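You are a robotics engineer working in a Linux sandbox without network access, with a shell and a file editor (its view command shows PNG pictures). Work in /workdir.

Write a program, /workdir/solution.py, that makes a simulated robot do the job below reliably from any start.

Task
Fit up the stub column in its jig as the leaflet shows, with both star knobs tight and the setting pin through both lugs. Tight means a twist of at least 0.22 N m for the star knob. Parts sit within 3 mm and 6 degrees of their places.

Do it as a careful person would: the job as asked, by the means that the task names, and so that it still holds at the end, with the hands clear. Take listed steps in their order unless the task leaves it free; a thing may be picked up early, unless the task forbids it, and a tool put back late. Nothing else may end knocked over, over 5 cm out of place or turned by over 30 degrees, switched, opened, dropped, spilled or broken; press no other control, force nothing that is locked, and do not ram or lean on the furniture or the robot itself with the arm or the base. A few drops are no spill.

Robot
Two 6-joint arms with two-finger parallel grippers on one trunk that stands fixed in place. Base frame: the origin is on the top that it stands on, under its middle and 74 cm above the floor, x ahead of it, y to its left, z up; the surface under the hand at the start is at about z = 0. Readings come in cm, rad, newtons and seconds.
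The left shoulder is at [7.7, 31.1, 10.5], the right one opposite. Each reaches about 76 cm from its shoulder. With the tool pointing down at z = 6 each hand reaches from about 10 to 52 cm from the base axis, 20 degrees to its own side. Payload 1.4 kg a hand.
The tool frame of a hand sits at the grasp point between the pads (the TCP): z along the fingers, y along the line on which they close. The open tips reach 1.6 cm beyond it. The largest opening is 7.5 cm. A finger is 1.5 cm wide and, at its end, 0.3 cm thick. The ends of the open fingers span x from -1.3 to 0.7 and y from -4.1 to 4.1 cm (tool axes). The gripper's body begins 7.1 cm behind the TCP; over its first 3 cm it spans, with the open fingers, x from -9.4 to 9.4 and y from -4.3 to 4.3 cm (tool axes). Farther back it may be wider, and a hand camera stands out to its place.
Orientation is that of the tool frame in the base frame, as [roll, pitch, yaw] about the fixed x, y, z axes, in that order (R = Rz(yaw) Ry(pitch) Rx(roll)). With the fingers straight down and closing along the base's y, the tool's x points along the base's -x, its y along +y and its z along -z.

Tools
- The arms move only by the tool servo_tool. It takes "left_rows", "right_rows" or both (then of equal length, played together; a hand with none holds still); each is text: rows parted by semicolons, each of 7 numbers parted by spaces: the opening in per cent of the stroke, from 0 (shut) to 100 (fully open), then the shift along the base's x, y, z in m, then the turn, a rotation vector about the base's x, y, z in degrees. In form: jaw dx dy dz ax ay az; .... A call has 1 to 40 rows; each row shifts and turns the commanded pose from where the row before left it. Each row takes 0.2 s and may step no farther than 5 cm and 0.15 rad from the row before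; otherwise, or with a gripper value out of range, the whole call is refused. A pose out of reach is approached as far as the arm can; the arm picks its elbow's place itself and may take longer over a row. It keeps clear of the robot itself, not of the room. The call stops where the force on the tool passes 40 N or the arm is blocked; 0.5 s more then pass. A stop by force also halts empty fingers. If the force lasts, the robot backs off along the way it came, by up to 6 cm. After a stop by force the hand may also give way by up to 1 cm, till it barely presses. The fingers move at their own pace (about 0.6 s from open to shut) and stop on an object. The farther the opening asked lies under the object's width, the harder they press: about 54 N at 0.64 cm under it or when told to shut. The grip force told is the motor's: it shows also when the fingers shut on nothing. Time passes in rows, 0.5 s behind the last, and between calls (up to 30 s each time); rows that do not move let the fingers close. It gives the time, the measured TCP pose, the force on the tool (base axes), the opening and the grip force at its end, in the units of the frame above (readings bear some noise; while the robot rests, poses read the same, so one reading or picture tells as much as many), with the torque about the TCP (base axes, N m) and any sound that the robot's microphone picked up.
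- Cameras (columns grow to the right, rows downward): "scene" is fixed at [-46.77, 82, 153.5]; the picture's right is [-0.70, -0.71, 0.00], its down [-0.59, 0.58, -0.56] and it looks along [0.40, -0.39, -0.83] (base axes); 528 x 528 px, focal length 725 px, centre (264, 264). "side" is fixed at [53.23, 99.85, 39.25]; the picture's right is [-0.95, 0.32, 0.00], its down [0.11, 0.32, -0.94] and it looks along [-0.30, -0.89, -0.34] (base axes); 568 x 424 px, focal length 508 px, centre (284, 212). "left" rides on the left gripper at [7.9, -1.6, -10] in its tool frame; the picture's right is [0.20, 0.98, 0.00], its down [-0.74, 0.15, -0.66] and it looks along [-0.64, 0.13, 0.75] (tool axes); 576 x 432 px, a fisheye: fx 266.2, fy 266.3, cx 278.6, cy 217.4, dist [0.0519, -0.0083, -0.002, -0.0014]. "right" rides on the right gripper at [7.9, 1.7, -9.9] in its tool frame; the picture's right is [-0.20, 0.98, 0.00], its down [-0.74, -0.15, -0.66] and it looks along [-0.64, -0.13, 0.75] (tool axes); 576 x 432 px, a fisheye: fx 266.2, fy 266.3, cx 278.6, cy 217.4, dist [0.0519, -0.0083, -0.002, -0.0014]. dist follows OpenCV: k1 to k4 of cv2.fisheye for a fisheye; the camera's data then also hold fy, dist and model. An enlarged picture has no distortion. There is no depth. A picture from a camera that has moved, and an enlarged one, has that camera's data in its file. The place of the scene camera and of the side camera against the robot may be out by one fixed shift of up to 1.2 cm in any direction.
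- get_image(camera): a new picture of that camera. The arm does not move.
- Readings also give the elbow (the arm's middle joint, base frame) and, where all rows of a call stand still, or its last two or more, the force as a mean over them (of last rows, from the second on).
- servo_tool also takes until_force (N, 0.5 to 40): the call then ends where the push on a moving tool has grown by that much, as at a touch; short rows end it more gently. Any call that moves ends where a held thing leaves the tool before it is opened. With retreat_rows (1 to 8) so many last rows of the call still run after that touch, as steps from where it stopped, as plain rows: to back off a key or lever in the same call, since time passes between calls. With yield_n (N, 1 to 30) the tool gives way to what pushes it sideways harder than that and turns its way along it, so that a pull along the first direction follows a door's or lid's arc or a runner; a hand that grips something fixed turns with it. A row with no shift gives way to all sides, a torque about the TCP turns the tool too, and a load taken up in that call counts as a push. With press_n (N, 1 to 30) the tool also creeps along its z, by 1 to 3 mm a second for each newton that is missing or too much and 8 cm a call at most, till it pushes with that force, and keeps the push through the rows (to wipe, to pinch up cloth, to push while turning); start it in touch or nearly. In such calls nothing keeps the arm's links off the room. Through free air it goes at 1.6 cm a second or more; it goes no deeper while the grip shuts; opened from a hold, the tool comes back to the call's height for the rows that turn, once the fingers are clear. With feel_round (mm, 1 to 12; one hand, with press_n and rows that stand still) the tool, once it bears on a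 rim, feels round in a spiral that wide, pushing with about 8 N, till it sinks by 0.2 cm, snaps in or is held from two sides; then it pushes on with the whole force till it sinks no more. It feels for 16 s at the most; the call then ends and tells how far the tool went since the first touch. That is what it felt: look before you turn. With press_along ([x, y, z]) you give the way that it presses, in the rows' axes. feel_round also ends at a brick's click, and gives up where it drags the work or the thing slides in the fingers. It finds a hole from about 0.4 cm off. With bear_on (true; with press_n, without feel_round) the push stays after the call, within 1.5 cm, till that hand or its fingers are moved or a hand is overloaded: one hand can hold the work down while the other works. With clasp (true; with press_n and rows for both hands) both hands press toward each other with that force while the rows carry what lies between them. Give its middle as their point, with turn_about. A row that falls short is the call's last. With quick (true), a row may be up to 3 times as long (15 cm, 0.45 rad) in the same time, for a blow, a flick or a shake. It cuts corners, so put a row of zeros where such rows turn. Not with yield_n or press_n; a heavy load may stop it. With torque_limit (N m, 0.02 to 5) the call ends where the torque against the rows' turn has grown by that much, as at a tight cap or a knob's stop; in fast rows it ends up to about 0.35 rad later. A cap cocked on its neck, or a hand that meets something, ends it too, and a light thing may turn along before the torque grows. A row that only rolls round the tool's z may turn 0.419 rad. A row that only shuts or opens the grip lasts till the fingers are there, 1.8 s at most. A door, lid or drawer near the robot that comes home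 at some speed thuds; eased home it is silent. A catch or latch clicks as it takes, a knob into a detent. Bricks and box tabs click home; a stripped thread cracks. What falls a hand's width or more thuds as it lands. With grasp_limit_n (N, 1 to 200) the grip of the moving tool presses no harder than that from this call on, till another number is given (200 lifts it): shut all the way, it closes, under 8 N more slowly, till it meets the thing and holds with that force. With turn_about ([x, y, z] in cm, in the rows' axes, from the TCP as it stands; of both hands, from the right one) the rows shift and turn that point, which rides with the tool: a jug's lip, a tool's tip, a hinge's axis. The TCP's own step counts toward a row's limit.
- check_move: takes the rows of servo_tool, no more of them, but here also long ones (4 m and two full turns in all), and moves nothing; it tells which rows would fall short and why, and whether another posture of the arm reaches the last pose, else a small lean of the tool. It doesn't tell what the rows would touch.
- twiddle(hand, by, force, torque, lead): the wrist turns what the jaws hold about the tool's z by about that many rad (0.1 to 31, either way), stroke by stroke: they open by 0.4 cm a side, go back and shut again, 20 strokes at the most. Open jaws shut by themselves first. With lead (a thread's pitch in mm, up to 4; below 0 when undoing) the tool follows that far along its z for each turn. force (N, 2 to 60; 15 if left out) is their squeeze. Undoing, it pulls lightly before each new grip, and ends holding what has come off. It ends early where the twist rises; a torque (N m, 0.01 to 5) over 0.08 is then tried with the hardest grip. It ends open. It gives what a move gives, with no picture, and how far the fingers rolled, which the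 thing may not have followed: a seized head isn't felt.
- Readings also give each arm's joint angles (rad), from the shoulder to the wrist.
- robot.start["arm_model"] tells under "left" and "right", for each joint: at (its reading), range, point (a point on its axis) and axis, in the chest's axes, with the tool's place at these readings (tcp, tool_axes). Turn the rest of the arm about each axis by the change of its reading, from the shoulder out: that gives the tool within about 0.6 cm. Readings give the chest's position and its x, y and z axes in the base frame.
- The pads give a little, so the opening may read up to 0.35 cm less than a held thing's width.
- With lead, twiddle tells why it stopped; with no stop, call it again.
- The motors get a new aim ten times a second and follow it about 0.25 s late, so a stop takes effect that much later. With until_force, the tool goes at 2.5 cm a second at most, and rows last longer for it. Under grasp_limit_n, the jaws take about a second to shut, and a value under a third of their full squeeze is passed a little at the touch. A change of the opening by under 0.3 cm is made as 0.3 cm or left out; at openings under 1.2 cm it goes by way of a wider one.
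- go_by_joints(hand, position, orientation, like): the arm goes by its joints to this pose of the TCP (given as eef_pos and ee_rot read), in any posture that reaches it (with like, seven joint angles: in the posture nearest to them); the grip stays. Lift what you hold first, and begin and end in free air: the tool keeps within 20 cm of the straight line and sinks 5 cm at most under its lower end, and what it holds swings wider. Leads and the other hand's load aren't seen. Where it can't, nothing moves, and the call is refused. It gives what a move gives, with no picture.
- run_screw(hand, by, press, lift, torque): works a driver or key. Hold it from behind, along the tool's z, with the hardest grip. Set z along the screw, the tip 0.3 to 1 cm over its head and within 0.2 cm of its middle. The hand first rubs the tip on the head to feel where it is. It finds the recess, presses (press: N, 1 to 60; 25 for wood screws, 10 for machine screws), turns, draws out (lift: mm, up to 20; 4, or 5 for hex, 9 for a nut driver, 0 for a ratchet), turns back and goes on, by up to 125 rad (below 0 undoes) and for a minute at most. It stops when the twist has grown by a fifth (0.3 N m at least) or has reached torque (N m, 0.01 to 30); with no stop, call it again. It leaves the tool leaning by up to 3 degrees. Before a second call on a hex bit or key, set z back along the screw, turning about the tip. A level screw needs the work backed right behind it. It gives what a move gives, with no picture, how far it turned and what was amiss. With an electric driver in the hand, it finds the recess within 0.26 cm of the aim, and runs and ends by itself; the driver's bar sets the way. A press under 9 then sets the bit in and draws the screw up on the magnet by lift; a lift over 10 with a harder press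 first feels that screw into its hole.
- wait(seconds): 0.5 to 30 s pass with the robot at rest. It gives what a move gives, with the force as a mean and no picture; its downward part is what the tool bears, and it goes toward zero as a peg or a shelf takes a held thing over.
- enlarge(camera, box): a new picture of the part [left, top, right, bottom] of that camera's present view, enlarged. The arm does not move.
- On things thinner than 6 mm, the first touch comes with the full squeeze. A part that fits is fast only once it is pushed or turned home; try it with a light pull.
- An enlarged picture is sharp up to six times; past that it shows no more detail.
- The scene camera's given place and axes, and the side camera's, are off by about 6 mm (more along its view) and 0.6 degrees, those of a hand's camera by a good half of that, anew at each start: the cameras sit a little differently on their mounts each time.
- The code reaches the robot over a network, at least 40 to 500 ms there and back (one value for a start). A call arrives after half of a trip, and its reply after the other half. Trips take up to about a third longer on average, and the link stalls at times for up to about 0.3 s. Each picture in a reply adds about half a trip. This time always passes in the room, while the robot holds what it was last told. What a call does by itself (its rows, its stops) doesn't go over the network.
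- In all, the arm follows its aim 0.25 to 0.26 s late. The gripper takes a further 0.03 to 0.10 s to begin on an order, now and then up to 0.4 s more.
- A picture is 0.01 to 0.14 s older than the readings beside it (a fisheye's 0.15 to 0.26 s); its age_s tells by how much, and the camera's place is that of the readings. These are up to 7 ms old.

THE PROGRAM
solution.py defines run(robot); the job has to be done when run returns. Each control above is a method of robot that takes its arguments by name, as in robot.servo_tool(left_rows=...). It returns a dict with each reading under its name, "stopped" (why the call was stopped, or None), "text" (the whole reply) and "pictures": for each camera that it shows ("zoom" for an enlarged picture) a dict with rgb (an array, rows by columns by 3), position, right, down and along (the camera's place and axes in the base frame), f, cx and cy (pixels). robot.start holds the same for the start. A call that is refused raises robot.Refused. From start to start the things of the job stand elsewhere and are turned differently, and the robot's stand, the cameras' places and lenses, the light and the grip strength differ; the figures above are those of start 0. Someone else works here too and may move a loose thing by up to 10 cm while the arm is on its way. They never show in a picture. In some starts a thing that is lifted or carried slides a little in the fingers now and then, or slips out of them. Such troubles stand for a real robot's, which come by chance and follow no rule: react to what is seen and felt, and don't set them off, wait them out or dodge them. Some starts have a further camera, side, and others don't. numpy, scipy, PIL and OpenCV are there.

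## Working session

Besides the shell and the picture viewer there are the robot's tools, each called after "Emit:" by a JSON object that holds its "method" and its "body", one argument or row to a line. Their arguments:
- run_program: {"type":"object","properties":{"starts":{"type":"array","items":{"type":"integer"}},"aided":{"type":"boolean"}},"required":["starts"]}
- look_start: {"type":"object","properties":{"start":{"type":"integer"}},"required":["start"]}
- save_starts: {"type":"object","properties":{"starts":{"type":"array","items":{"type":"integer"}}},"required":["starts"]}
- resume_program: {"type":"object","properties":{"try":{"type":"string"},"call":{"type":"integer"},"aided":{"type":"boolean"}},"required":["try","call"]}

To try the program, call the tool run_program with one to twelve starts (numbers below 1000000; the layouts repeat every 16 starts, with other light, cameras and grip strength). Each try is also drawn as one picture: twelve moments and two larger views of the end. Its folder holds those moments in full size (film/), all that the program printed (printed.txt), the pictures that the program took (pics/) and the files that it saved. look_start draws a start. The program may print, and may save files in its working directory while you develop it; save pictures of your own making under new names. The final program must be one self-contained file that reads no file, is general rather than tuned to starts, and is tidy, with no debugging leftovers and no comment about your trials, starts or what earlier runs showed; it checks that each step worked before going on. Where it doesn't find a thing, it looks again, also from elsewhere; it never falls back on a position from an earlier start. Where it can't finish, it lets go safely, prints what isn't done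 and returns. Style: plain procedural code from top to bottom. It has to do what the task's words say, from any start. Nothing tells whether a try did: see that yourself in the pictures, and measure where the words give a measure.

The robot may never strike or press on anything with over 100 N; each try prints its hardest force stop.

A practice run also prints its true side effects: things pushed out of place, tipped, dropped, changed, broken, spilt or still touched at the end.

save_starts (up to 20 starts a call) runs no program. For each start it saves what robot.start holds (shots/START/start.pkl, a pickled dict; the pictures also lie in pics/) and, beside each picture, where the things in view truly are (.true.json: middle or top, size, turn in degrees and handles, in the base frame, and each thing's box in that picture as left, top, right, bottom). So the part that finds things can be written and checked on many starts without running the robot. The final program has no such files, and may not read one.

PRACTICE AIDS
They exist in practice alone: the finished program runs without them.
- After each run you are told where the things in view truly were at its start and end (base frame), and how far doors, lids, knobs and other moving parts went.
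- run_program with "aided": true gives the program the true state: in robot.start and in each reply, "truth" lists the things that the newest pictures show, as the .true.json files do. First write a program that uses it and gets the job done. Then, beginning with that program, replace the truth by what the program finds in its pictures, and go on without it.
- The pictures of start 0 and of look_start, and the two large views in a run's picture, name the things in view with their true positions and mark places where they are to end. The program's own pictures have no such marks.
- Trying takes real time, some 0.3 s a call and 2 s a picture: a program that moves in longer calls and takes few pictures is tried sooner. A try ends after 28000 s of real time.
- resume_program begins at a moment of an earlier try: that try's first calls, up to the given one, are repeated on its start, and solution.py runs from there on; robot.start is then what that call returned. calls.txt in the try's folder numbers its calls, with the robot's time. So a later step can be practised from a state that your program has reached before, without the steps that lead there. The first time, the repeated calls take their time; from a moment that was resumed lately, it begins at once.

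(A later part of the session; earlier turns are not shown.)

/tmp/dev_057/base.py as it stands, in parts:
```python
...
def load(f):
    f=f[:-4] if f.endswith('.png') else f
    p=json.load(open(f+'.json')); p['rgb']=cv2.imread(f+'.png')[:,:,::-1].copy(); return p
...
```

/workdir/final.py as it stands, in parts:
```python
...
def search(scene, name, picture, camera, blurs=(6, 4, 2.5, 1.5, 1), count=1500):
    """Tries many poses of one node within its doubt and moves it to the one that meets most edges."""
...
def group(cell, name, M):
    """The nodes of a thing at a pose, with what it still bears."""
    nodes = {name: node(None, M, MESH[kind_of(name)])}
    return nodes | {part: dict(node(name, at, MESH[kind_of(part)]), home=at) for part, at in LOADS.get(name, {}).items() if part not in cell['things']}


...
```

View /workdir/runs/057_start523/film/11_3206s.png

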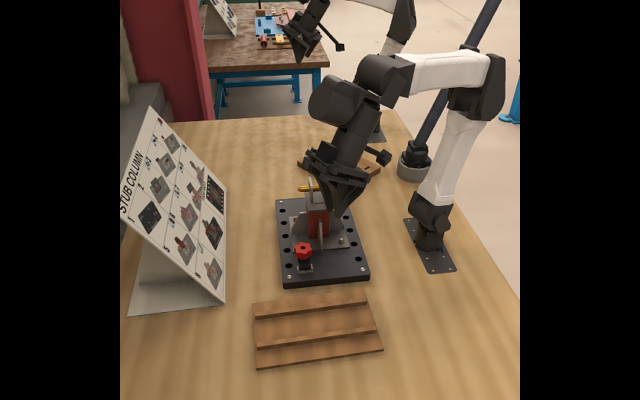

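Emit:
{"method": "run_program", "body": {
  "starts": [526,527,528,529,532,533,534,535]
}}

```text
start 526: the program ran to its end; ended at 3332 s after 2271 calls; force stops 0; side effects: none; picture: runs/058_start526/film.png
truly, at the start (base frame, cm): sole plate middle [23.6, 42.4, 2.3], turned -100.0 degrees; slotted head plate middle [36.4, 40.1, 2.3], turned -100.0 degrees; square post middle [54.7, 53.7, 5.3], turned -72.0 degrees; stiffener gusset middle [28.2, -10.6, 4.7], turned -167.0 degrees; stiffener gusset middle [29.3, -15.5, 4.7], turned -167.0 degrees; stiffener gusset middle [30.4, -20.4, 4.7], turned -167.0 degrees; stiffener gusset middle [31.5, -25.3, 4.7], turned -167.0 degrees; fork lug middle [36.5, -8.8, 3.9], turned -167.0 degrees; fork lug middle [37.5, -13.7, 3.9], turned -167.0 degrees; setting pin middle [39.3, -21.5, 3.4], turned -77.0 degrees; clamp strap middle [7.9, 51.7, 0.5], turned -23.0 degrees; clamp strap middle [33.2, 59.6, 0.5], turned 2.0 degrees; star knob middle [49.2, 11.0, 1.2], turned -117.0 degrees; star knob middle [57.2, -13.2, 1.2], turned 175.0 degrees; gusset holder middle [33.9, -17.0, 1.6], turned -77.0 degrees; plate rest middle [28.8, 41.5, 1.0], turned -100.0 degrees
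truly, at the end (base frame, cm): sole plate middle [32.0, 15.0, 2.3], turned -180.0 degrees; slotted head plate middle [32.0, 15.0, 12.3], turned 90.0 degrees; square post middle [32.0, 14.9, 7.3], turned -90.0 degrees; stiffener gusset middle [32.0, 19.5, 5.3], turned 91.0 degrees; stiffener gusset middle [32.0, 10.5, 5.3], turned -90.0 degrees; stiffener gusset middle [27.5, 15.0, 5.3], turned -180.0 degrees; stiffener gusset middle [36.5, 15.0, 5.3], turned 1.0 degrees; fork lug middle [30.4, 14.9, 14.5], turned -90.0 degrees; fork lug middle [33.6, 15.0, 14.5], turned -90.0 degrees; setting pin middle [32.0, 15.0, 15.1], turned -90.0 degrees; clamp strap middle [36.5, 24.0, 3.1], turned 90.0 degrees; clamp strap middle [27.5, 6.0, 3.1], turned -90.0 degrees; star knob middle [36.5, 24.0, 4.8], turned -81.0 degrees; star knob middle [27.5, 6.0, 4.8], turned -81.0 degrees; plate rest middle [28.8, 41.5, 1.0], turned -100.0 degrees; gusset holder middle [33.9, -17.0, 1.6], turned -77.0 degrees
The column is fitted up, with both knobs tight and the pin through both lugs.

start 527: the program ran to its end; ended at 2960 s after 1534 calls; force stops 0; side effects: none; picture: runs/058_start527/film.png
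truly, at the start (base frame, cm): sole plate middle [26.5, 39.7, 2.3], turned -90.0 degrees; slotted head plate middle [39.5, 39.6, 2.3], turned -90.0 degrees; square post middle [56.7, 53.1, 5.3], turned -98.0 degrees; stiffener gusset middle [38.3, -7.2, 4.7], turned 150.0 degrees; stiffener gusset middle [35.8, -11.6, 4.7], turned 150.0 degrees; stiffener gusset middle [33.3, -15.9, 4.7], turned 150.0 degrees; stiffener gusset middle [30.8, -20.2, 4.7], turned 150.0 degrees; fork lug middle [45.6, -11.5, 3.9], turned 150.0 degrees; fork lug middle [43.1, -15.8, 3.9], turned 150.0 degrees; setting pin middle [39.1, -22.7, 3.4], turned -120.0 degrees; clamp strap middle [11.1, 48.0, 0.5], turned -112.0 degrees; clamp strap middle [33.1, 64.7, 0.5], turned -115.0 degrees; star knob middle [45.3, 11.6, 1.2], turned 75.0 degrees; star knob middle [19.4, -14.6, 1.2], turned 102.0 degrees; plate rest middle [31.8, 39.7, 1.0], turned -90.0 degrees; gusset holder middle [38.1, -15.8, 1.6], turned -120.0 degrees
truly, at the end (base frame, cm): sole plate middle [32.0, 15.0, 2.3], turned -180.0 degrees; slotted head plate middle [32.0, 15.0, 12.3], turned 90.0 degrees; square post middle [32.1, 14.9, 7.3], turned -90.0 degrees; stiffener gusset middle [32.0, 19.5, 5.3], turned 91.0 degrees; stiffener gusset middle [36.5, 15.0, 5.3], turned 0.0 degrees; stiffener gusset middle [27.5, 15.0, 5.3], turned -180.0 degrees; stiffener gusset middle [32.0, 10.6, 5.3], turned -90.0 degrees; fork lug middle [30.5, 15.0, 14.5], turned -91.0 degrees; fork lug middle [33.7, 15.0, 14.5], turned -90.0 degrees; setting pin middle [32.0, 15.0, 15.1], turned -91.0 degrees; clamp strap middle [27.4, 6.1, 3.1], turned 90.0 degrees; clamp strap middle [36.6, 24.1, 3.1], turned 90.0 degrees; star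 knob middle [36.5, 24.0, 4.8], turned 36.0 degrees; star knob middle [27.5, 6.0, 4.8], turned 100.0 degrees; plate rest middle [31.8, 39.7, 1.0], turned -90.0 degrees; gusset holder middle [38.1, -15.8, 1.6], turned -120.0 degrees
The column is fitted up, with both knobs tight and the pin through both lugs.

start 528: the program ran to its end; ended at 2666 s after 1688 calls; force stops 0; side effects: none; picture: runs/058_start528/film.png
truly, at the start (base frame, cm): sole plate middle [29.0, 45.8, 2.3], turned -82.0 degrees; slotted head plate middle [41.8, 47.6, 2.3], turned -82.0 degrees; square post middle [11.2, 50.3, 5.3], turned 179.0 degrees; stiffener gusset middle [21.5, -3.6, 4.7], turned 180.0 degrees; stiffener gusset middle [21.5, -8.6, 4.7], turned 180.0 degrees; stiffener gusset middle [21.5, -13.6, 4.7], turned 180.0 degrees; stiffener gusset middle [21.5, -18.6, 4.7], turned 180.0 degrees; fork lug middle [30.0, -3.6, 3.9], turned 180.0 degrees; fork lug middle [30.0, -8.6, 3.9], turned 180.0 degrees; setting pin middle [30.0, -16.6, 3.4], turned -90.0 degrees; clamp strap middle [15.0, 42.0, 0.5], turned 122.0 degrees; clamp strap middle [54.9, 44.9, 0.5], turned 66.0 degrees; star knob middle [29.2, -26.1, 1.2], turned -121.0 degrees; star knob middle [55.4, -16.1, 1.2], turned -68.0 degrees; plate rest middle [34.2, 46.5, 1.0], turned -82.0 degrees; gusset holder middle [25.7, -11.1, 1.6], turned -90.0 degrees
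truly, at the end (base frame, cm): sole plate middle [32.0, 15.0, 2.3], turned 180.0 degrees; slotted head plate middle [32.0, 15.1, 12.3], turned 90.0 degrees; square post middle [32.0, 15.0, 7.3], turned 90.0 degrees; stiffener gusset middle [36.5, 15.0, 5.3], turned 1.0 degrees; stiffener gusset middle [32.0, 19.4, 5.3], turned 90.0 degrees; stiffener gusset middle [32.0, 10.5, 5.3], turned -90.0 degrees; stiffener gusset middle [27.5, 15.0, 5.3], turned -180.0 degrees; fork lug middle [30.4, 15.1, 14.5], turned -90.0 degrees; fork lug middle [33.6, 15.0, 14.5], turned -90.0 degrees; setting pin middle [32.1, 15.1, 15.1], turned -92.0 degrees; clamp strap middle [27.5, 6.1, 3.1], turned -90.0 degrees; clamp strap middle [36.5, 24.0, 3.1], turned -90.0 degrees; star knob middle [27.5, 6.0, 4.8], turned -22.0 degrees; star knob middle [36.5, 24.0, 4.8], turned 161.0 degrees; plate rest middle [34.2, 46.5, 1.0], turned -82.0 degrees; gusset holder middle [25.7, -11.1, 1.6], turned -90.0 degrees
The column is fitted up, with both knobs tight and the pin through both lugs.

start 529: the program ran to its end; ended at 2745 s after 1866 calls; force stops 0; side effects: none; picture: runs/058_start529/film.png
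truly, at the start (base frame, cm): sole plate middle [29.9, 23.7, 2.3], turned -89.0 degrees; slotted head plate middle [42.9, 23.9, 2.3], turned -89.0 degrees; square post middle [58.9, 42.2, 5.3], turned -131.0 degrees; stiffener gusset middle [24.6, -22.3, 4.7], turned -170.0 degrees; stiffener gusset middle [25.5, -27.3, 4.7], turned -170.0 degrees; stiffener gusset middle [26.4, -32.2, 4.7], turned -170.0 degrees; stiffener gusset middle [27.3, -37.1, 4.7], turned -170.0 degrees; fork lug middle [32.9, -20.8, 3.9], turned -170.0 degrees; fork lug middle [33.8, -25.7, 3.9], turned -170.0 degrees; setting pin middle [35.2, -33.6, 3.4], turned -80.0 degrees; clamp strap middle [15.5, 8.7, 0.5], turned -14.0 degrees; clamp strap middle [18.1, 36.0, 0.5], turned -118.0 degrees; star knob middle [51.6, -37.0, 1.2], turned 91.0 degrees; star knob middle [49.5, -26.9, 1.2], turned 109.0 degrees; plate rest middle [35.2, 23.8, 1.0], turned -89.0 degrees; gusset holder middle [30.0, -29.0, 1.6], turned -80.0 degrees
truly, at the end (base frame, cm): sole plate middle [32.0, 0.0, 2.3], turned -90.0 degrees; slotted head plate middle [32.1, 0.0, 12.3], turned -90.0 degrees; square post middle [32.0, 0.0, 7.3], turned 90.0 degrees; stiffener gusset middle [27.5, 0.0, 5.3], turned 180.0 degrees; stiffener gusset middle [32.0, 4.5, 5.3], turned 90.0 degrees; stiffener gusset middle [32.0, -4.5, 5.3], turned -90.0 degrees; stiffener gusset middle [36.5, 0.0, 5.3], turned 0.0 degrees; fork lug middle [30.5, -0.1, 14.5], turned -90.0 degrees; fork lug middle [33.7, 0.0, 14.5], turned -90.0 degrees; setting pin middle [32.1, 0.0, 15.1], turned -88.0 degrees; clamp strap middle [27.5, -9.0, 3.1], turned 90.0 degrees; clamp strap middle [36.5, 9.0, 3.1], turned 90.0 degrees; star knob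 middle [27.5, -9.0, 4.8], turned 94.0 degrees; star knob middle [36.5, 9.0, 4.8], turned 151.0 degrees; gusset holder middle [30.0, -29.0, 1.6], turned -80.0 degrees; plate rest middle [35.2, 23.8, 1.0], turned -89.0 degrees
The column is fitted up, with both knobs tight and the pin through both lugs.

start 532: the program ran to its end; ended at 2697 s after 1584 calls; force stops 0; side effects: none; picture: runs/058_start532/film.png
truly, at the start (base frame, cm): sole plate middle [24.7, 29.1, 2.3], turned -85.0 degrees; slotted head plate middle [37.6, 30.1, 2.3], turned -85.0 degrees; square post middle [29.1, 43.9, 5.3], turned -44.0 degrees; stiffener gusset middle [29.5, -18.4, 4.7], turned -172.0 degrees; stiffener gusset middle [30.3, -23.3, 4.7], turned -172.0 degrees; stiffener gusset middle [31.0, -28.2, 4.7], turned -172.0 degrees; stiffener gusset middle [31.7, -33.2, 4.7], turned -172.0 degrees; fork lug middle [37.9, -17.1, 3.9], turned -172.0 degrees; fork lug middle [38.6, -22.1, 3.9], turned -172.0 degrees; setting pin middle [39.8, -30.0, 3.4], turned -82.0 degrees; clamp strap middle [50.4, 47.0, 0.5], turned -68.0 degrees; clamp strap middle [12.1, 48.4, 0.5], turned -131.0 degrees; star knob middle [40.8, 3.8, 1.2], turned -150.0 degrees; star knob middle [20.8, -23.2, 1.2], turned 69.0 degrees; gusset holder middle [34.8, -25.2, 1.6], turned -82.0 degrees; plate rest middle [29.9, 29.5, 1.0], turned -85.0 degrees
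truly, at the end (base frame, cm): sole plate middle [27.0, 5.0, 2.3], turned 0.0 degrees; slotted head plate middle [27.0, 5.1, 12.3], turned -90.0 degrees; square post middle [27.0, 5.1, 7.3], turned -90.0 degrees; stiffener gusset middle [27.0, 0.6, 5.3], turned -90.0 degrees; stiffener gusset middle [31.4, 5.0, 5.3], turned 0.0 degrees; stiffener gusset middle [27.0, 9.5, 5.3], turned 90.0 degrees; stiffener gusset middle [22.5, 5.0, 5.3], turned 180.0 degrees; fork lug middle [25.4, 5.1, 14.5], turned -90.0 degrees; fork lug middle [28.5, 5.1, 14.5], turned -90.0 degrees; setting pin middle [26.9, 5.1, 15.1], turned -91.0 degrees; clamp strap middle [31.4, 14.0, 3.1], turned -90.0 degrees; clamp strap middle [22.5, -3.9, 3.1], turned 90.0 degrees; star knob middle [31.5, 14.0, 4.8], turned -80.0 degrees; star knob middle [22.5, -4.0, 4.8], turned 39.0 degrees; plate rest middle [29.9, 29.5, 1.0], turned -85.0 degrees; gusset holder middle [34.8, -25.2, 1.6], turned -82.0 degrees
The column is fitted up, with both knobs tight and the pin through both lugs.

start 533: the program ran to its end; ended at 2628 s after 1533 calls; force stops 0; side effects: none; picture: runs/058_start533/film.png
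truly, at the start (base frame, cm): sole plate middle [18.2, 41.6, 2.3], turned -85.0 degrees; slotted head plate middle [31.2, 42.7, 2.3], turned -85.0 degrees; square post middle [45.0, 20.8, 5.3], turned -70.0 degrees; stiffener gusset middle [29.7, -9.3, 4.7], turned 179.0 degrees; stiffener gusset middle [29.6, -14.2, 4.7], turned 179.0 degrees; stiffener gusset middle [29.5, -19.2, 4.7], turned 179.0 degrees; stiffener gusset middle [29.4, -24.2, 4.7], turned 179.0 degrees; fork lug middle [38.2, -9.4, 3.9], turned 179.0 degrees; fork lug middle [38.0, -14.4, 3.9], turned 179.0 degrees; setting pin middle [37.9, -22.4, 3.4], turned -91.0 degrees; clamp strap middle [47.2, 37.3, 0.5], turned 76.0 degrees; clamp strap middle [54.9, 45.5, 0.5], turned 70.0 degrees; star knob middle [19.7, -15.2, 1.2], turned -88.0 degrees; star knob middle [46.0, -10.9, 1.2], turned 132.0 degrees; gusset holder middle [33.7, -16.8, 1.6], turned -91.0 degrees; plate rest middle [23.4, 42.1, 1.0], turned -85.0 degrees
truly, at the end (base frame, cm): sole plate middle [32.0, 15.0, 2.3], turned 90.0 degrees; slotted head plate middle [32.0, 15.1, 12.3], turned 90.0 degrees; square post middle [32.0, 15.1, 7.3], turned -90.0 degrees; stiffener gusset middle [32.0, 19.5, 5.3], turned 91.0 degrees; stiffener gusset middle [27.6, 15.0, 5.3], turned -180.0 degrees; stiffener gusset middle [32.0, 10.6, 5.3], turned -90.0 degrees; stiffener gusset middle [36.5, 15.1, 5.3], turned 0.0 degrees; fork lug middle [30.4, 15.1, 14.5], turned -90.0 degrees; fork lug middle [33.6, 15.1, 14.5], turned -90.0 degrees; setting pin middle [32.0, 15.2, 15.1], turned -90.0 degrees; clamp strap middle [36.5, 23.9, 3.1], turned 90.0 degrees; clamp strap middle [27.5, 6.1, 3.1], turned -90.0 degrees; star knob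 middle [36.5, 24.0, 4.8], turned -30.0 degrees; star knob middle [27.5, 6.0, 4.8], turned -141.0 degrees; plate rest middle [23.4, 42.1, 1.0], turned -85.0 degrees; gusset holder middle [33.7, -16.8, 1.6], turned -91.0 degrees
The column is fitted up, with both knobs tight and the pin through both lugs.

start 534: the program ran to its end; ended at 2769 s after 1830 calls; force stops 0; side effects: none; picture: runs/058_start534/film.png
truly, at the start (base frame, cm): sole plate middle [33.7, 30.1, 2.3], turned -88.0 degrees; slotted head plate middle [46.7, 30.4, 2.3], turned -88.0 degrees; square post middle [44.0, 47.7, 5.3], turned -53.0 degrees; stiffener gusset middle [16.3, -20.2, 4.7], turned -158.0 degrees; stiffener gusset middle [18.3, -24.8, 4.7], turned -158.0 degrees; stiffener gusset middle [20.2, -29.4, 4.7], turned -158.0 degrees; stiffener gusset middle [22.1, -34.0, 4.7], turned -158.0 degrees; fork lug middle [24.2, -16.9, 3.9], turned -158.0 degrees; fork lug middle [26.1, -21.6, 3.9], turned -158.0 degrees; setting pin middle [29.1, -29.0, 3.4], turned -68.0 degrees; clamp strap middle [12.6, 15.3, 0.5], turned -102.0 degrees; clamp strap middle [35.6, 56.0, 0.5], turned 86.0 degrees; star knob middle [45.7, -15.2, 1.2], turned -12.0 degrees; star knob middle [47.2, 3.5, 1.2], turned 120.0 degrees; plate rest middle [38.9, 30.2, 1.0], turned -88.0 degrees; gusset holder middle [23.1, -25.5, 1.6], turned -68.0 degrees
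truly, at the end (base frame, cm): sole plate middle [32.0, 5.0, 2.3], turned 180.0 degrees; slotted head plate middle [32.0, 4.9, 12.3], turned -90.0 degrees; square post middle [32.0, 5.0, 7.3], turned -90.0 degrees; stiffener gusset middle [36.5, 5.0, 5.3], turned 0.0 degrees; stiffener gusset middle [27.6, 5.0, 5.3], turned 179.0 degrees; stiffener gusset middle [32.0, 0.5, 5.3], turned -90.0 degrees; stiffener gusset middle [32.0, 9.5, 5.3], turned 90.0 degrees; fork lug middle [33.6, 4.9, 14.5], turned -90.0 degrees; fork lug middle [30.4, 4.9, 14.5], turned -90.0 degrees; setting pin middle [32.0, 4.9, 15.1], turned -91.0 degrees; clamp strap middle [36.5, 14.1, 3.1], turned -90.0 degrees; clamp strap middle [27.5, -3.9, 3.1], turned -90.0 degrees; star knob middle [27.5, -4.0, 4.8], turned -109.0 degrees; star knob middle [36.5, 14.0, 4.8], turned 158.0 degrees; gusset holder middle [23.1, -25.5, 1.6], turned -67.0 degrees; plate rest middle [38.9, 30.2, 1.0], turned -88.0 degrees
The column is fitted up, with both knobs tight and the pin through both lugs.

start 535: the program ran to its end; ended at 2555 s after 1650 calls; force stops 0; side effects: none; picture: runs/058_start535/film.png
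truly, at the start (base frame, cm): sole plate middle [33.1, 31.1, 2.3], turned -70.0 degrees; slotted head plate middle [45.3, 35.5, 2.3], turned -70.0 degrees; square post middle [51.0, 49.8, 5.3], turned -132.0 degrees; stiffener gusset middle [19.3, -18.9, 4.7], turned -165.0 degrees; stiffener gusset middle [20.6, -23.7, 4.7], turned -165.0 degrees; stiffener gusset middle [21.9, -28.5, 4.7], turned -165.0 degrees; stiffener gusset middle [23.2, -33.4, 4.7], turned -165.0 degrees; fork lug middle [27.5, -16.7, 3.9], turned -165.0 degrees; fork lug middle [28.8, -21.5, 3.9], turned -165.0 degrees; setting pin middle [30.9, -29.2, 3.4], turned -75.0 degrees; clamp strap middle [21.2, 50.4, 0.5], turned -145.0 degrees; clamp strap middle [14.4, 35.0, 0.5], turned -77.0 degrees; star knob middle [43.8, 8.0, 1.2], turned 17.0 degrees; star knob middle [15.2, -5.4, 1.2], turned -131.0 degrees; plate rest middle [38.0, 32.9, 1.0], turned -70.0 degrees; gusset holder middle [25.3, -25.0, 1.6], turned -75.0 degrees
truly, at the end (base frame, cm): sole plate middle [32.0, 5.0, 2.3], turned -90.0 degrees; slotted head plate middle [32.0, 5.1, 12.3], turned -90.0 degrees; square post middle [32.0, 5.0, 7.3], turned 90.0 degrees; stiffener gusset middle [36.4, 5.0, 5.3], turned 0.0 degrees; stiffener gusset middle [32.0, 0.5, 5.3], turned -89.0 degrees; stiffener gusset middle [27.5, 5.0, 5.3], turned 180.0 degrees; stiffener gusset middle [32.0, 9.5, 5.3], turned 90.0 degrees; fork lug middle [30.4, 5.1, 14.5], turned -91.0 degrees; fork lug middle [33.6, 5.0, 14.5], turned -90.0 degrees; setting pin middle [32.1, 5.0, 15.1], turned -92.0 degrees; clamp strap middle [27.6, -4.0, 3.1], turned 91.0 degrees; clamp strap middle [36.5, 14.0, 3.1], turned 90.0 degrees; star knob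 middle [27.5, -4.0, 4.8], turned -21.0 degrees; star knob middle [36.5, 14.0, 4.8], turned -86.0 degrees; plate rest middle [38.0, 32.9, 1.0], turned -70.0 degrees; gusset holder middle [25.3, -25.0, 1.6], turned -75.0 degrees
The column is fitted up, with both knobs tight and the pin through both lugs.
```

```bash
cd /workdir; python - <<'E'
import glob,re,numpy as np
for f in sorted(glob.glob('runs/04[345]_*/log.txt')+glob.glob('runs/050_*/log.txt')):
    cur=None
    for l in open(f):
        if l.startswith('SCREW'):
            if cur: print(*cur['h'],'| free max %.2f'%max(cur['free']+[0]),'| stops',cur['stop'],'| tq',cur['tq'])
            p=l.split(); cur={'h':[f[5:17],p[3][0],p[4],p[5]],'free':[],'stop':[],'tq':[]}
        elif l.startswith('  stroke') and cur:
            m=re.search(r'\[(.*?)\] (.*)',l); mz=float(m.group(1).split(',')[2])
            if m.group(2).strip()=='None': cur['free'].append(mz)
            else: cur['stop'].append((float(l.split()[2]),mz))
        elif l.startswith('  torque') and cur: cur['tq'].append(float(l.split()[1]))
    if cur: print(*cur['h'],'| free max %.2f'%max(cur['free']+[0]),'| stops',cur['stop'],'| tq',cur['tq'])
E
```

```text
043_start305 l 0 180 | free max 0.16 | stops [(0.02, -0.08)] | tq [0.2, 0.36, 0.4, 0.48, 0.6]
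043_start305 r 0 180 | free max 0.13 | stops [(0.01, 0.0)] | tq [0.2, 0.36, 0.47, 0.58]
043_start307 l 0 180 | free max 0.11 | stops [(0.0, -0.12)] | tq [0.23, 0.43, 0.41, 0.5, 0.6]
043_start307 l 0 180 | free max 0.11 | stops [(0.01, -0.11)] | tq [0.2, 0.3, 0.42, 0.45, 0.56]
043_start308 r 0 120 | free max 0.11 | stops [(0.01, -0.09)] | tq [0.2, 0.35, 0.37, 0.47, 0.58]
043_start308 l 0 180 | free max 0.12 | stops [(-0.0, -0.13)] | tq [0.17, 0.35, 0.49, 0.55]
043_start310 l 0 180 | free max 0.11 | stops [(-0.0, -0.1)] | tq [0.18, 0.32, 0.45, 0.48, 0.66]
043_start310 l 0 180 | free max 0.11 | stops [(-0.02, -0.05)] | tq [0.2, 0.33, 0.38, 0.48, 0.65]
043_start311 l 0 180 | free max 0.10 | stops [(0.01, -0.12)] | tq [0.21, 0.4, 0.41, 0.47, 0.58]
043_start311 r 0 120 | free max 0.10 | stops [(0.01, -0.09)] | tq [0.19, 0.32, 0.45, 0.55]
043_start315 l 0 180 | free max 0.09 | stops [(-0.03, -0.1)] | tq [0.24, 0.36, 0.45, 0.5, 0.57]
043_start315 l 0 180 | free max 0.09 | stops [(-0.02, -0.13)] | tq [0.21, 0.34, 0.4, 0.49, 0.51, 0.64]
043_start317 l 12 120 | free max 0.09 | stops [(-0.02, -0.08)] | tq [0.26, 0.34, 0.43, 0.49, 0.58]
043_start317 l 0 180 | free max 0.10 | stops [(0.03, -0.09)] | tq [0.22, 0.34, 0.45, 0.46, 0.54]
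043_start334 l 0 180 | free max 0.13 | stops [(-0.03, -0.06)] | tq [0.15, 0.26, 0.32, 0.49, 0.53]
043_start334 l 0 120 | free max 0.12 | stops [(-0.02, -0.09)] | tq [0.25, 0.3, 0.37, 0.45, 0.56]
044_start400 l 0 120 | free max 0.10 | stops [(-0.02, -0.06)] | tq [0.25, 0.4, 0.39, 0.55]
044_start400 l 0 180 | free max 0.10 | stops [(-0.02, -0.07)] | tq [0.19, 0.33, 0.43, 0.49, 0.59]
044_start402 l 0 180 | free max 0.11 | stops [(0.04, -0.08)] | tq [0.24, 0.39, 0.48, 0.49, 0.62]
044_start402 l 0 180 | free max 0.12 | stops [(-0.04, -0.05)] | tq [0.27, 0.36, 0.45, 0.52, 0.46, 0.55]
044_start404 r 0 120 | free max 0.10 | stops [(0.01, -0.08)] | tq [0.18, 0.41, 0.44, 0.53]
044_start404 l 0 180 | free max 0.12 | stops [(0.02, -0.08)] | tq [0.22, 0.35, 0.47, 0.53]
044_start408 l 0 120 | free max 0.13 | stops [(0.0, -0.07)] | tq [0.2, 0.31, 0.41, 0.5, 0.56]
044_start408 l 0 180 | free max 0.11 | stops [(0.03, -0.07)] | tq [0.2, 0.34, 0.45, 0.5, 0.58]
044_start409 l 0 120 | free max 0.11 | stops [(0.01, -0.08)] | tq [0.19, 0.36, 0.34, 0.61]
044_start409 l 0 180 | free max 0.13 | stops [(0.02, -0.07)] | tq [0.18, 0.34, 0.46, 0.49, 0.52, 0.59]
044_start410 l 0 180 | free max 0.12 | stops [(0.01, -0.03)] | tq [0.22, 0.28, 0.35, 0.43, 0.52, 0.59]
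044_start410 r 0 120 | free max 0.14 | stops [(-0.0, -0.07)] | tq [0.17, 0.35, 0.49, 0.52, 0.6]
044_start412 l 0 180 | free max 0.14 | stops [(0.01, 0.01)] | tq [0.18, 0.39, 0.43, 0.49, 0.63]
044_start412 r 0 180 | free max 0.10 | stops [(0.03, -0.05)] | tq [0.23, 0.36, 0.4, 0.43, 0.53]
044_start415 l 0 180 | free max 0.13 | stops [(0.03, -0.02)] | tq [0.28, 0.32, 0.37, 0.47, 0.54]
044_start415 l 0 120 | free max 0.15 | stops [(-0.02, -0.12)] | tq [0.2, 0.41, 0.44, 0.52, 0.58]
045_start417 l 0 180 | free max 0.12 | stops [(0.05, -0.06)] | tq [0.26, 0.33, 0.37, 0.53]
045_start417 r 0 180 | free max 0.12 | stops [(0.02, -0.11)] | tq [0.16, 0.39, 0.46, 0.5, 0.56]
045_start419 l 0 180 | free max 0.12 | stops [(-0.01, -0.01)] | tq [0.2, 0.3, 0.42, 0.47, 0.52, 0.65]
045_start419 l 0 180 | free max 0.12 | stops [(-0.01, -0.07)] | tq [0.2, 0.33, 0.38, 0.48, 0.45, 0.62]
045_start421 l 12 120 | free max 0.08 | stops [(0.01, -0.08)] | tq [0.19, 0.35, 0.38, 0.48, 0.55]
045_start421 l 0 180 | free max 0.14 | stops [(0.0, -0.08)] | tq [0.18, 0.23, 0.36, 0.36, 0.5, 0.53]
045_start422 l 0 180 | free max 0.11 | stops [(0.05, -0.04)] | tq [0.22, 0.33, 0.42, 0.5, 0.53]
045_start422 l 0 180 | free max 0.13 | stops [(-0.02, -0.15)] | tq [0.2, 0.37, 0.43, 0.52, 0.56]
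045_start423 l 0 180 | free max 0.10 | stops [(0.04, -0.06)] | tq [0.22, 0.31, 0.41, 0.41, 0.57]
045_start423 r 0 120 | free max 0.13 | stops [(-0.0, -0.14)] | tq [0.2, 0.38, 0.42, 0.48, 0.57]
045_start427 l 0 180 | free max 0.11 | stops [(-0.02, 0.01)] | tq [0.27, 0.37, 0.42, 0.47, 0.59]
045_start427 l 0 180 | free max 0.12 | stops [(-0.05, -0.13)] | tq [0.22, 0.39, 0.4, 0.49, 0.57]
045_start429 l 12 120 | free max 0.06 | stops [(-0.02, -0.11)] | tq [0.25, 0.39, 0.46, 0.58]
045_start429 l 0 180 | free max 0.08 | stops [(0.03, -0.13)] | tq [0.21, 0.41, 0.4, 0.47, 0.61]
045_start430 l 0 120 | free max 0.10 | stops [(-0.03, -0.03)] | tq [0.24, 0.31, 0.37, 0.45, 0.53]
045_start430 l 0 180 | free max 0.11 | stops [(-0.04, -0.15)] | tq [0.15, 0.39, 0.44, 0.51, 0.66]
050_start433 l 0 180 | free max 0.14 | stops [(-0.05, -0.15)] | tq [0.21, 0.36, 0.42, 0.52, 0.63]
050_start433 r 0 180 | free max 0.12 | stops [(0.02, -0.09)] | tq [0.23, 0.42, 0.38, 0.5, 0.54]
050_start435 l 0 180 | free max 0.11 | stops [(-0.02, -0.1)] | tq [0.17, 0.4, 0.46, 0.51, 0.53]
050_start435 l 0 180 | free max 0.11 | stops [(0.01, -0.02)] | tq [0.21, 0.3, 0.41, 0.46, 0.46, 0.62]
050_start436 r 0 120 | free max 0.12 | stops [(0.01, -0.1)] | tq [0.22, 0.37, 0.43, 0.51, 0.61]
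050_start436 l 0 180 | free max 0.11 | stops [(0.01, -0.12)] | tq [0.22, 0.32, 0.38, 0.51, 0.59]
050_start437 l 12 120 | free max 0.08 | stops [(-0.02, -0.06)] | tq [0.22, 0.35, 0.44, 0.52, 0.58]
050_start437 l 0 180 | free max 0.11 | stops [(0.03, -0.06)] | tq [0.19, 0.34, 0.46, 0.58]
050_start439 l 0 180 | free max 0.16 | stops [(0.03, -0.1)] | tq [0.26, 0.36, 0.37, 0.46, 0.54]
050_start439 r 0 120 | free max 0.13 | stops [(0.01, -0.03)] | tq [0.23, 0.4, 0.48, 0.55]
050_start443 l 0 180 | free max 0.11 | stops [(-0.02, -0.05)] | tq [0.22, 0.39, 0.44, 0.53]
050_start443 l 0 180 | free max 0.11 | stops [(-0.0, -0.13)] | tq [0.21, 0.34, 0.44, 0.48, 0.63]
050_start444 l 0 180 | free max 0.15 | stops [(0.04, -0.14)] | tq [0.21, 0.3, 0.38, 0.4, 0.49, 0.64]
050_start444 r 0 180 | free max 0.10 | stops [(0.03, -0.02)] | tq [0.23, 0.35, 0.38, 0.55]
050_start445 l 12 120 | free max 0.08 | stops [(-0.02, -0.07)] | tq [0.27, 0.37, 0.47, 0.55]
050_start445 l 0 180 | free max 0.09 | stops [(0.04, -0.1)] | tq [0.25, 0.31, 0.4, 0.52, 0.57]
```

```bash
cd /workdir; python - <<'E'
import glob,re,numpy as np
ends=[]
for f in sorted(glob.glob('runs/04[345]_*/log.txt')+glob.glob('runs/050_*/log.txt')):
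    L=open(f).read().split('\n')
    for a,b in zip(L,L[1:]):
        if a.startswith('  torque') and not b.startswith('  torque') and int(f[14:17])%16!=13: ends.append(round((float(a.split()[2])+20)%60))
print('end yaw of tool mod 60:',sorted(ends))
# the tightening ramp in the call lists: runs of equally short servo calls after the last stroke
for run in sorted(glob.glob('runs/057_*')+glob.glob('runs/058_*')):
    C=[l.split() for l in open(run+'/calls.txt')]; t=np.array([float(c[1]) for c in C]); k=[c[-1] for c in C]
    out=[]; i=0
    while i<len(C):
        j=i
        while j<len(C) and k[j]=='servo_tool': j+=1
        if j-i>=10 and 600<t[i]<2000:
            d=np.diff(t[i-1:j]); out.append((int(t[i]),j-i,' '.join(f'{v:.1f}' for v in d[-16:])))
        i=j+1
    if run.endswith('534'):
        for o in out: print(run,*o)
E
```

```text
end yaw of tool mod 60: [0, 0, 0, 1, 1, 1, 2, 2, 15, 39, 42, 42, 43, 46, 48, 49, 49, 49, 50, 50, 50, 50, 51, 51, 51, 51, 52, 52, 53, 53, 53, 53, 55, 56, 56, 57, 57, 57, 57, 57, 58, 58, 58, 58, 58, 58, 58, 58, 58, 58, 58, 59, 59, 59, 59, 59, 60, 60]
runs/058_start534 901 15 1.9 1.8 4.7 1.6 1.6 1.6 1.6 1.6 1.6 1.4 1.8 4.6 3.6 4.2 4.2
runs/058_start534 1168 17 1.4 0.8 1.4 0.8 1.2 1.6 8.7 0.7 1.6 8.7 0.8 0.9 1.5 1.0 1.3 1.2
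runs/058_start534 1232 14 1.5 1.4 1.4 1.2 1.6 8.6 0.8 1.4 8.6 0.9 1.0 1.0 1.0 1.2
runs/058_start534 1265 17 1.4 1.0 1.4 1.4 0.8 1.2 1.6 9.0 0.8 1.6 8.6 0.8 1.2 1.4 0.8 1.2
runs/058_start534 1330 14 1.9 1.6 8.3 1.6 1.6 1.6 1.6 1.5 1.7 1.3 2.0 2.5 3.8 3.6
```

```bash
cd /workdir; grep -h "^STOP" runs/04[345]_*/log.txt runs/050_*/log.txt runs/055_*/log.txt | grep -v "torque\|twist" | cut -c1-190 | head; cat > /tmp/seq.py <<'E'
import json,glob,sys,numpy as np
run=sys.argv[1]
fs=sorted((f for f in glob.glob(f'/workdir/runs/{run}/pics/*.json') if '/000_' not in f and 'zoom' not in f),key=lambda f:int(f.split('/')[-1].split('_')[0]))
calls=[l.split() for l in open(f'/workdir/runs/{run}/calls.txt') if 'get_image' in l]
last=None; n=0
for f,c in zip(fs,calls):
    p=np.array(json.load(open(f))['position']); n+=1
    if float(c[1])>300 and (last is None or np.linalg.norm(p-last)>11): print(f'({n})',int(float(c[1])),f.split('/')[-1][:-5],*p.round(0).astype(int),end=' '); n=0
    last=p
print(f'({n})')
E
python /tmp/seq.py 058_start526
```

```text
STOP left stopped in row 8 (left hand): the held thing left the tool; the commanded pose is now the measured one [0.2, -0.2, -0.5] [48.11, 37.11, 13.87]
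STOP left stopped in row 6 (left hand): the held thing left the tool; the commanded pose is now the measured one [1.3, 2.4, -0.6] [22.41, 51.52, 6.56]
STOP left stopped in row 9 (left hand): the held thing left the tool; the commanded pose is now the measured one [0.1, 0.4, -0.2] [32.76, 47.52, 13.37]
STOP left stopped in row 10 (left hand): the arm was blocked; the commanded pose is now the measured one [0.0, 0.7, -2.4] [51.58, 53.54, 29.01]
STOP right stopped in row 7 (right hand): the held thing left the tool; the commanded pose is now the measured one [2.6, 2.0, 1.5] [26.73, 1.91, 11.27]
STOP left stopped in row 16 (left hand): the held thing left the tool; the commanded pose is now the measured one [-0.8, 0.0, 0.2] [34.25, 35.45, 11.06]
STOP left stopped in row 3 (left hand): the force on the tool passed its limit at 40 N (the readings are from after the stop); the commanded pose is now the measured one [3.4, -5.3, 1.0] [39
STOP left stopped in row 16 (left hand): the arm was blocked; the commanded pose is now the measured one [0.0, 1.0, -4.7] [49.86, 65.55, 33.7]
STOP left stopped in row 9 (left hand): the arm was blocked; the commanded pose is now the measured one [-0.6, 0.7, -3.1] [50.75, 49.9, 27.69]
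STOP left stopped in row 9 (left hand): the held thing left the tool; the commanded pose is now the measured one [-0.8, 0.1, -0.2] [47.33, 18.62, 11.93]
(47) 336 225_left 35 32 20 (5) 370 251_left 24 57 15 (5) 401 278_left 27 18 19 (10) 464 335_left 40 9 15 (5) 491 362_left 34 15 18 (4) 521 386_left 31 32 18 (1) 530 392_left 35 17 22 (21) 941 559_right 45 -11 14 (5) 977 588_right 32 -4 16 (8) 1082 660_right 14 7 16 (1) 1097 667_left 26 -1 21 (14) 1429 795_left 54 49 29 (3) 1443 805_left 41 46 16 (8) 1498 850_left 20 15 16 (6) 1545 882_right 19 -27 15 (5) 1575 908_right 30 -3 13 (6) 1622 939_left 32 19 23 (12) 1684 996_left 32 25 22 (3) 1700 1006_left 15 -14 12 (6) 1746 1042_left 31 33 12 (62) 2264 1477_left 15 15 12 (22) 2425 1613_left 30 33 10 (5) 2464 1640_right 18 -22 14 (6) 2504 1673_right 13 16 13 (6) 2544 1706_right 17 -17 15 (6) 2574 1733_right 31 -3 13 (6) 2623 1770_left 37 29 16 (6) 2665 1802_left 31 26 24 (7) 2722 1846_right 21 -16 13 (5) 2751 1871_right 33 3 22 (7) 2791 1906_right 20 -11 13 (5) 2824 1932_right 29 2 22 (7) 2881 1976_left 14 16 28 (6) 2915 1998_right 21 -24 10 (6) 2953 2030_right 6 16 19 (19) 3044 2124_right 25 -1 30 (3) 3061 2135_left 17 14 29 (6) 3080 2152_left 34 25 33 (6) 3106 2170_right 29 2 22 (3) 3128 2188_right 31 -2 30 (3) 3146 2198_left 15 17 26 (6) 3167 2215_left 31 27 29 (6) 3184 2233_left 18 18 28 (6) 3204 2250_left 35 26 32 (3) 3225 2261_right 23 1 21 (7) 3284 2307_right 36 0 30 (3) 3294 2316_right 36 0 16 (4) 3321 2337_right 29 0 31 (2)
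```

View /workdir/runs/058_start526/film.png

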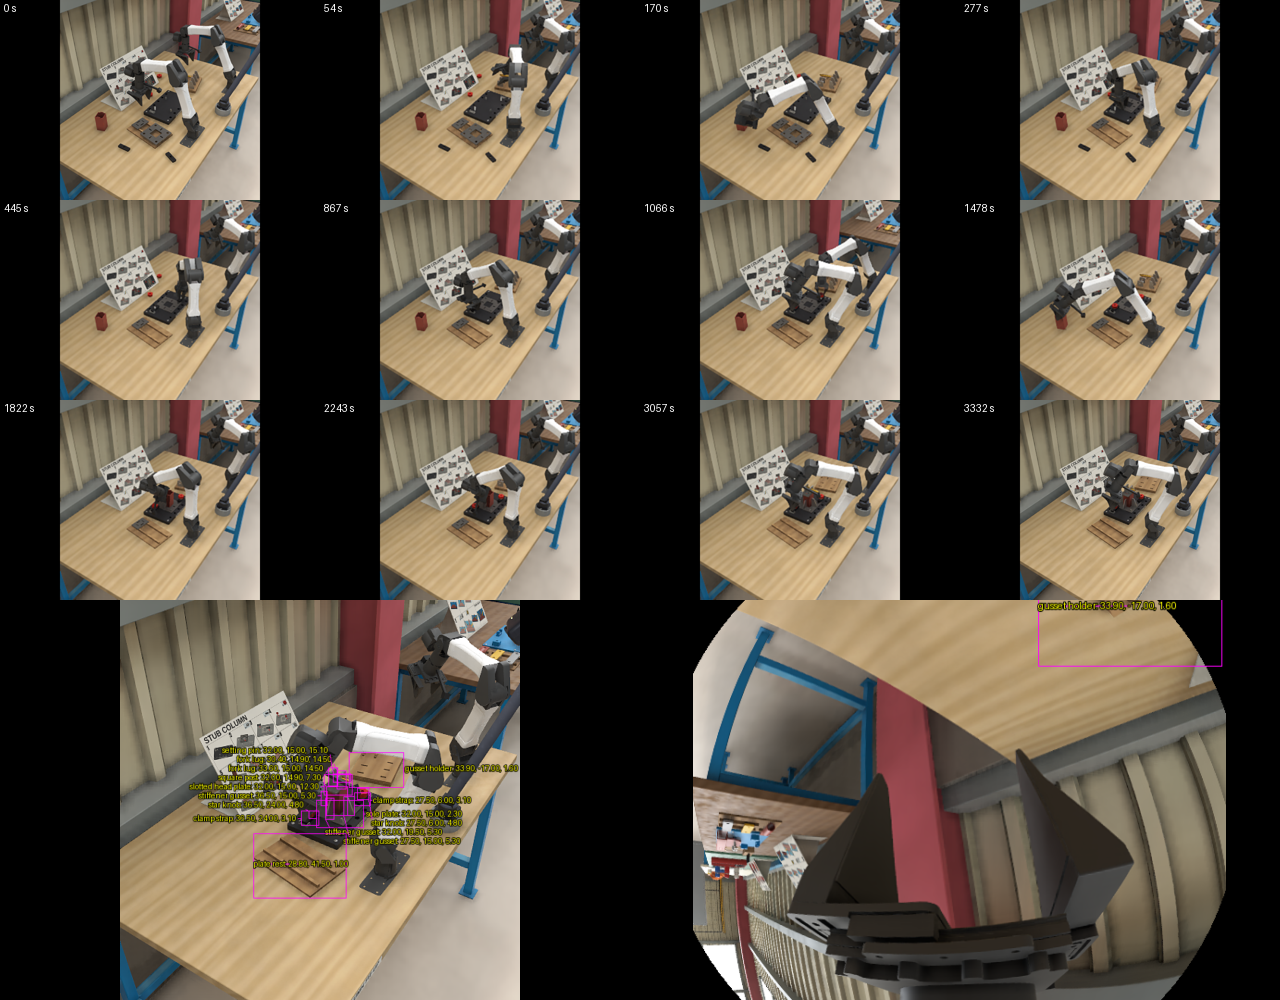

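```bash
cd /workdir; grep -n "^def hunt" -A34 final.py | cut -c1-170; cat > /tmp/seq2.py <<'E'
import json,glob,sys,numpy as np
for run in sorted(glob.glob('/workdir/runs/057_*')+glob.glob('/workdir/runs/058_*')):
    fs=sorted((f for f in glob.glob(f'{run}/pics/*.json') if '/000_' not in f),key=lambda f:int(f.split('/')[-1].split('_')[0]))
    calls=[l.split() for l in open(f'{run}/calls.txt') if 'get_image' in l or 'enlarge' in l]
    out=[]; end=float(calls[-1][1]); stay=0; most=(0,0); last=None
    for f,c in zip(fs,calls):
        if 'zoom' in f: continue
        d=json.load(open(f)); p=np.array(d['position']); t=float(c[1])
        stay=stay+1 if last is not None and np.linalg.norm(p-last)<5 else 0; last=p
        if t>1300: most=max(most,(stay,int(t)))
        if 330<t<end-330 and p[2]>25.5 and d['along'][2]<-0.72: out.append(f"{int(t)}:{f.split('/')[-1][:-5]}")
    print(run[-3:],'longest stay',most,'high views:',*out[:14],'...' if len(out)>14 else '')
E
python /tmp/seq2.py
```

```text
1930:def hunt(cell, name, lost_at):
1931-    """Searches the bench for a thing, outward from where it was lost. A pin that hangs in a lug is a part of the column."""
1932-    things = cell['things']
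1933-    things.pop(name, None)
1934-    size = np.linalg.norm(np.sort(np.ptp(MESH[kind_of(name)]['edges'][:, 0], axis=0))[1:])
1935-    tops = [frame[2, 3] + half[2] for frame, half in obstacles(cell) if gaps_to(frame, half, np.r_[lost_at[:2], frame[2, 3]]) < 1]
1936-    tried, spots = [], [np.r_[lost_at[:2], top] for top in tops if 9 < top < lost_at[2]][-1:]
1937-    cell['unseen'] = [block(*lost_at[:2], 30, 30, 0, 9 if name == 'post' else 6)]
1938-    for dx, dy in ((0, 0), (-8, 0), (4, 15), (4, -15), (14, 0), (-12, 20), (-12, -20), (0, 35), (0, -35), (20, 25), (20, -25), (0, 0)):
1939-        scene = look_round(cell, (lost_at[0] + dx, lost_at[1] + dy, 0), 30)
1940-        if scene:
1941-            spots += strange_spots(cell, scene, kind_of(name), size, lost_at + (dx, dy, 0))
1942-        while spots:
1943-            spot = spots.pop(0)
1944-            if sum(np.linalg.norm(spot - before) < 3 for before in tried) < 2:
1945-                tried.append(spot)
1946-                if recognise(cell, name, spot, size):
1947-                    cell['unseen'] = []
1948-                    if name == 'pin' and things[name]['at'][2, 3] > 13.5:
1949-                        put(things, name, 'head', inverse(placed(things, 'head')) @ things[name]['at'])
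1950-                    return
1951-    raise Trouble(f'the {name} was not found')
1952-
1953-
1954-def find_tray(cell, tray):
1955-    """Finds a tray that has been moved, with what it bears."""
1956-    things = cell['things']
1957-    x, y, _ = things[tray]['at'][:3, 3]
1958-    for part in [part for part in things if tray in lineage(things, part)]:
1959-        del things[part]
1960-    cell.update(unseen=[block(x, y, 30, 30, 0, 9)], views=[])
1961-    for dx, dy in ((0, 0), (-10, 0), (5, 14), (5, -14), (14, 0), (-12, 18), (-12, -18)):
1962-        if view(cell, (x + dx, y + dy, 0), 32) and locate(cell, tray, cell['views']):
1963-            cell['unseen'] = []
1964-            return
520 longest stay (17, 2361) high views: 1296:718_left 1297:720_left 1299:722_left 
521 longest stay (16, 2781) high views: 1568:805_left 1569:807_left 1572:809_left 
522 longest stay (16, 2714) high views: 1501:805_left 1502:807_left 1504:809_left 
523 longest stay (21, 2103) high views: 979:519_left 985:523_left 1018:533_left 1020:535_left 1022:537_left 
524 longest stay (15, 2725) high views: 1453:758_left 1455:760_left 1456:762_left 
525 longest stay (17, 3468) high views: 1297:731_left 1883:1010_left 1887:1013_left 1914:1021_left 1916:1023_left 1917:1025_left 1963:1055_left 1967:1058_left 1991:1066_left 1993:1068_left 1995:1070_left 
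530 longest stay (21, 2577) high views: 1584:830_left 1585:832_left 1587:834_left 
531 longest stay (22, 1711) high views: 1286:701_left 1287:704_left 1289:706_left 
526 longest stay (61, 2244) high views: 1429:795_left 1430:797_left 1431:799_left 
527 longest stay (16, 2779) high views: 1530:740_left 1532:742_left 1535:744_left 
528 longest stay (15, 2378) high views: 
529 longest stay (18, 2525) high views: 1363:810_left 1364:812_left 1366:814_left 
532 longest stay (20, 2264) high views: 1416:737_left 1418:739_left 1420:741_left 
533 longest stay (15, 2514) high views: 1428:770_left 1430:772_left 1432:774_left 1436:778_left 1440:781_left 1466:790_left 1468:792_left 1470:794_left 
534 longest stay (26, 1749) high views: 1364:788_left 1365:790_left 1367:792_left 
535 longest stay (16, 2481) high views: 445:294_left 1412:795_left 1413:797_left 1415:799_left 
```

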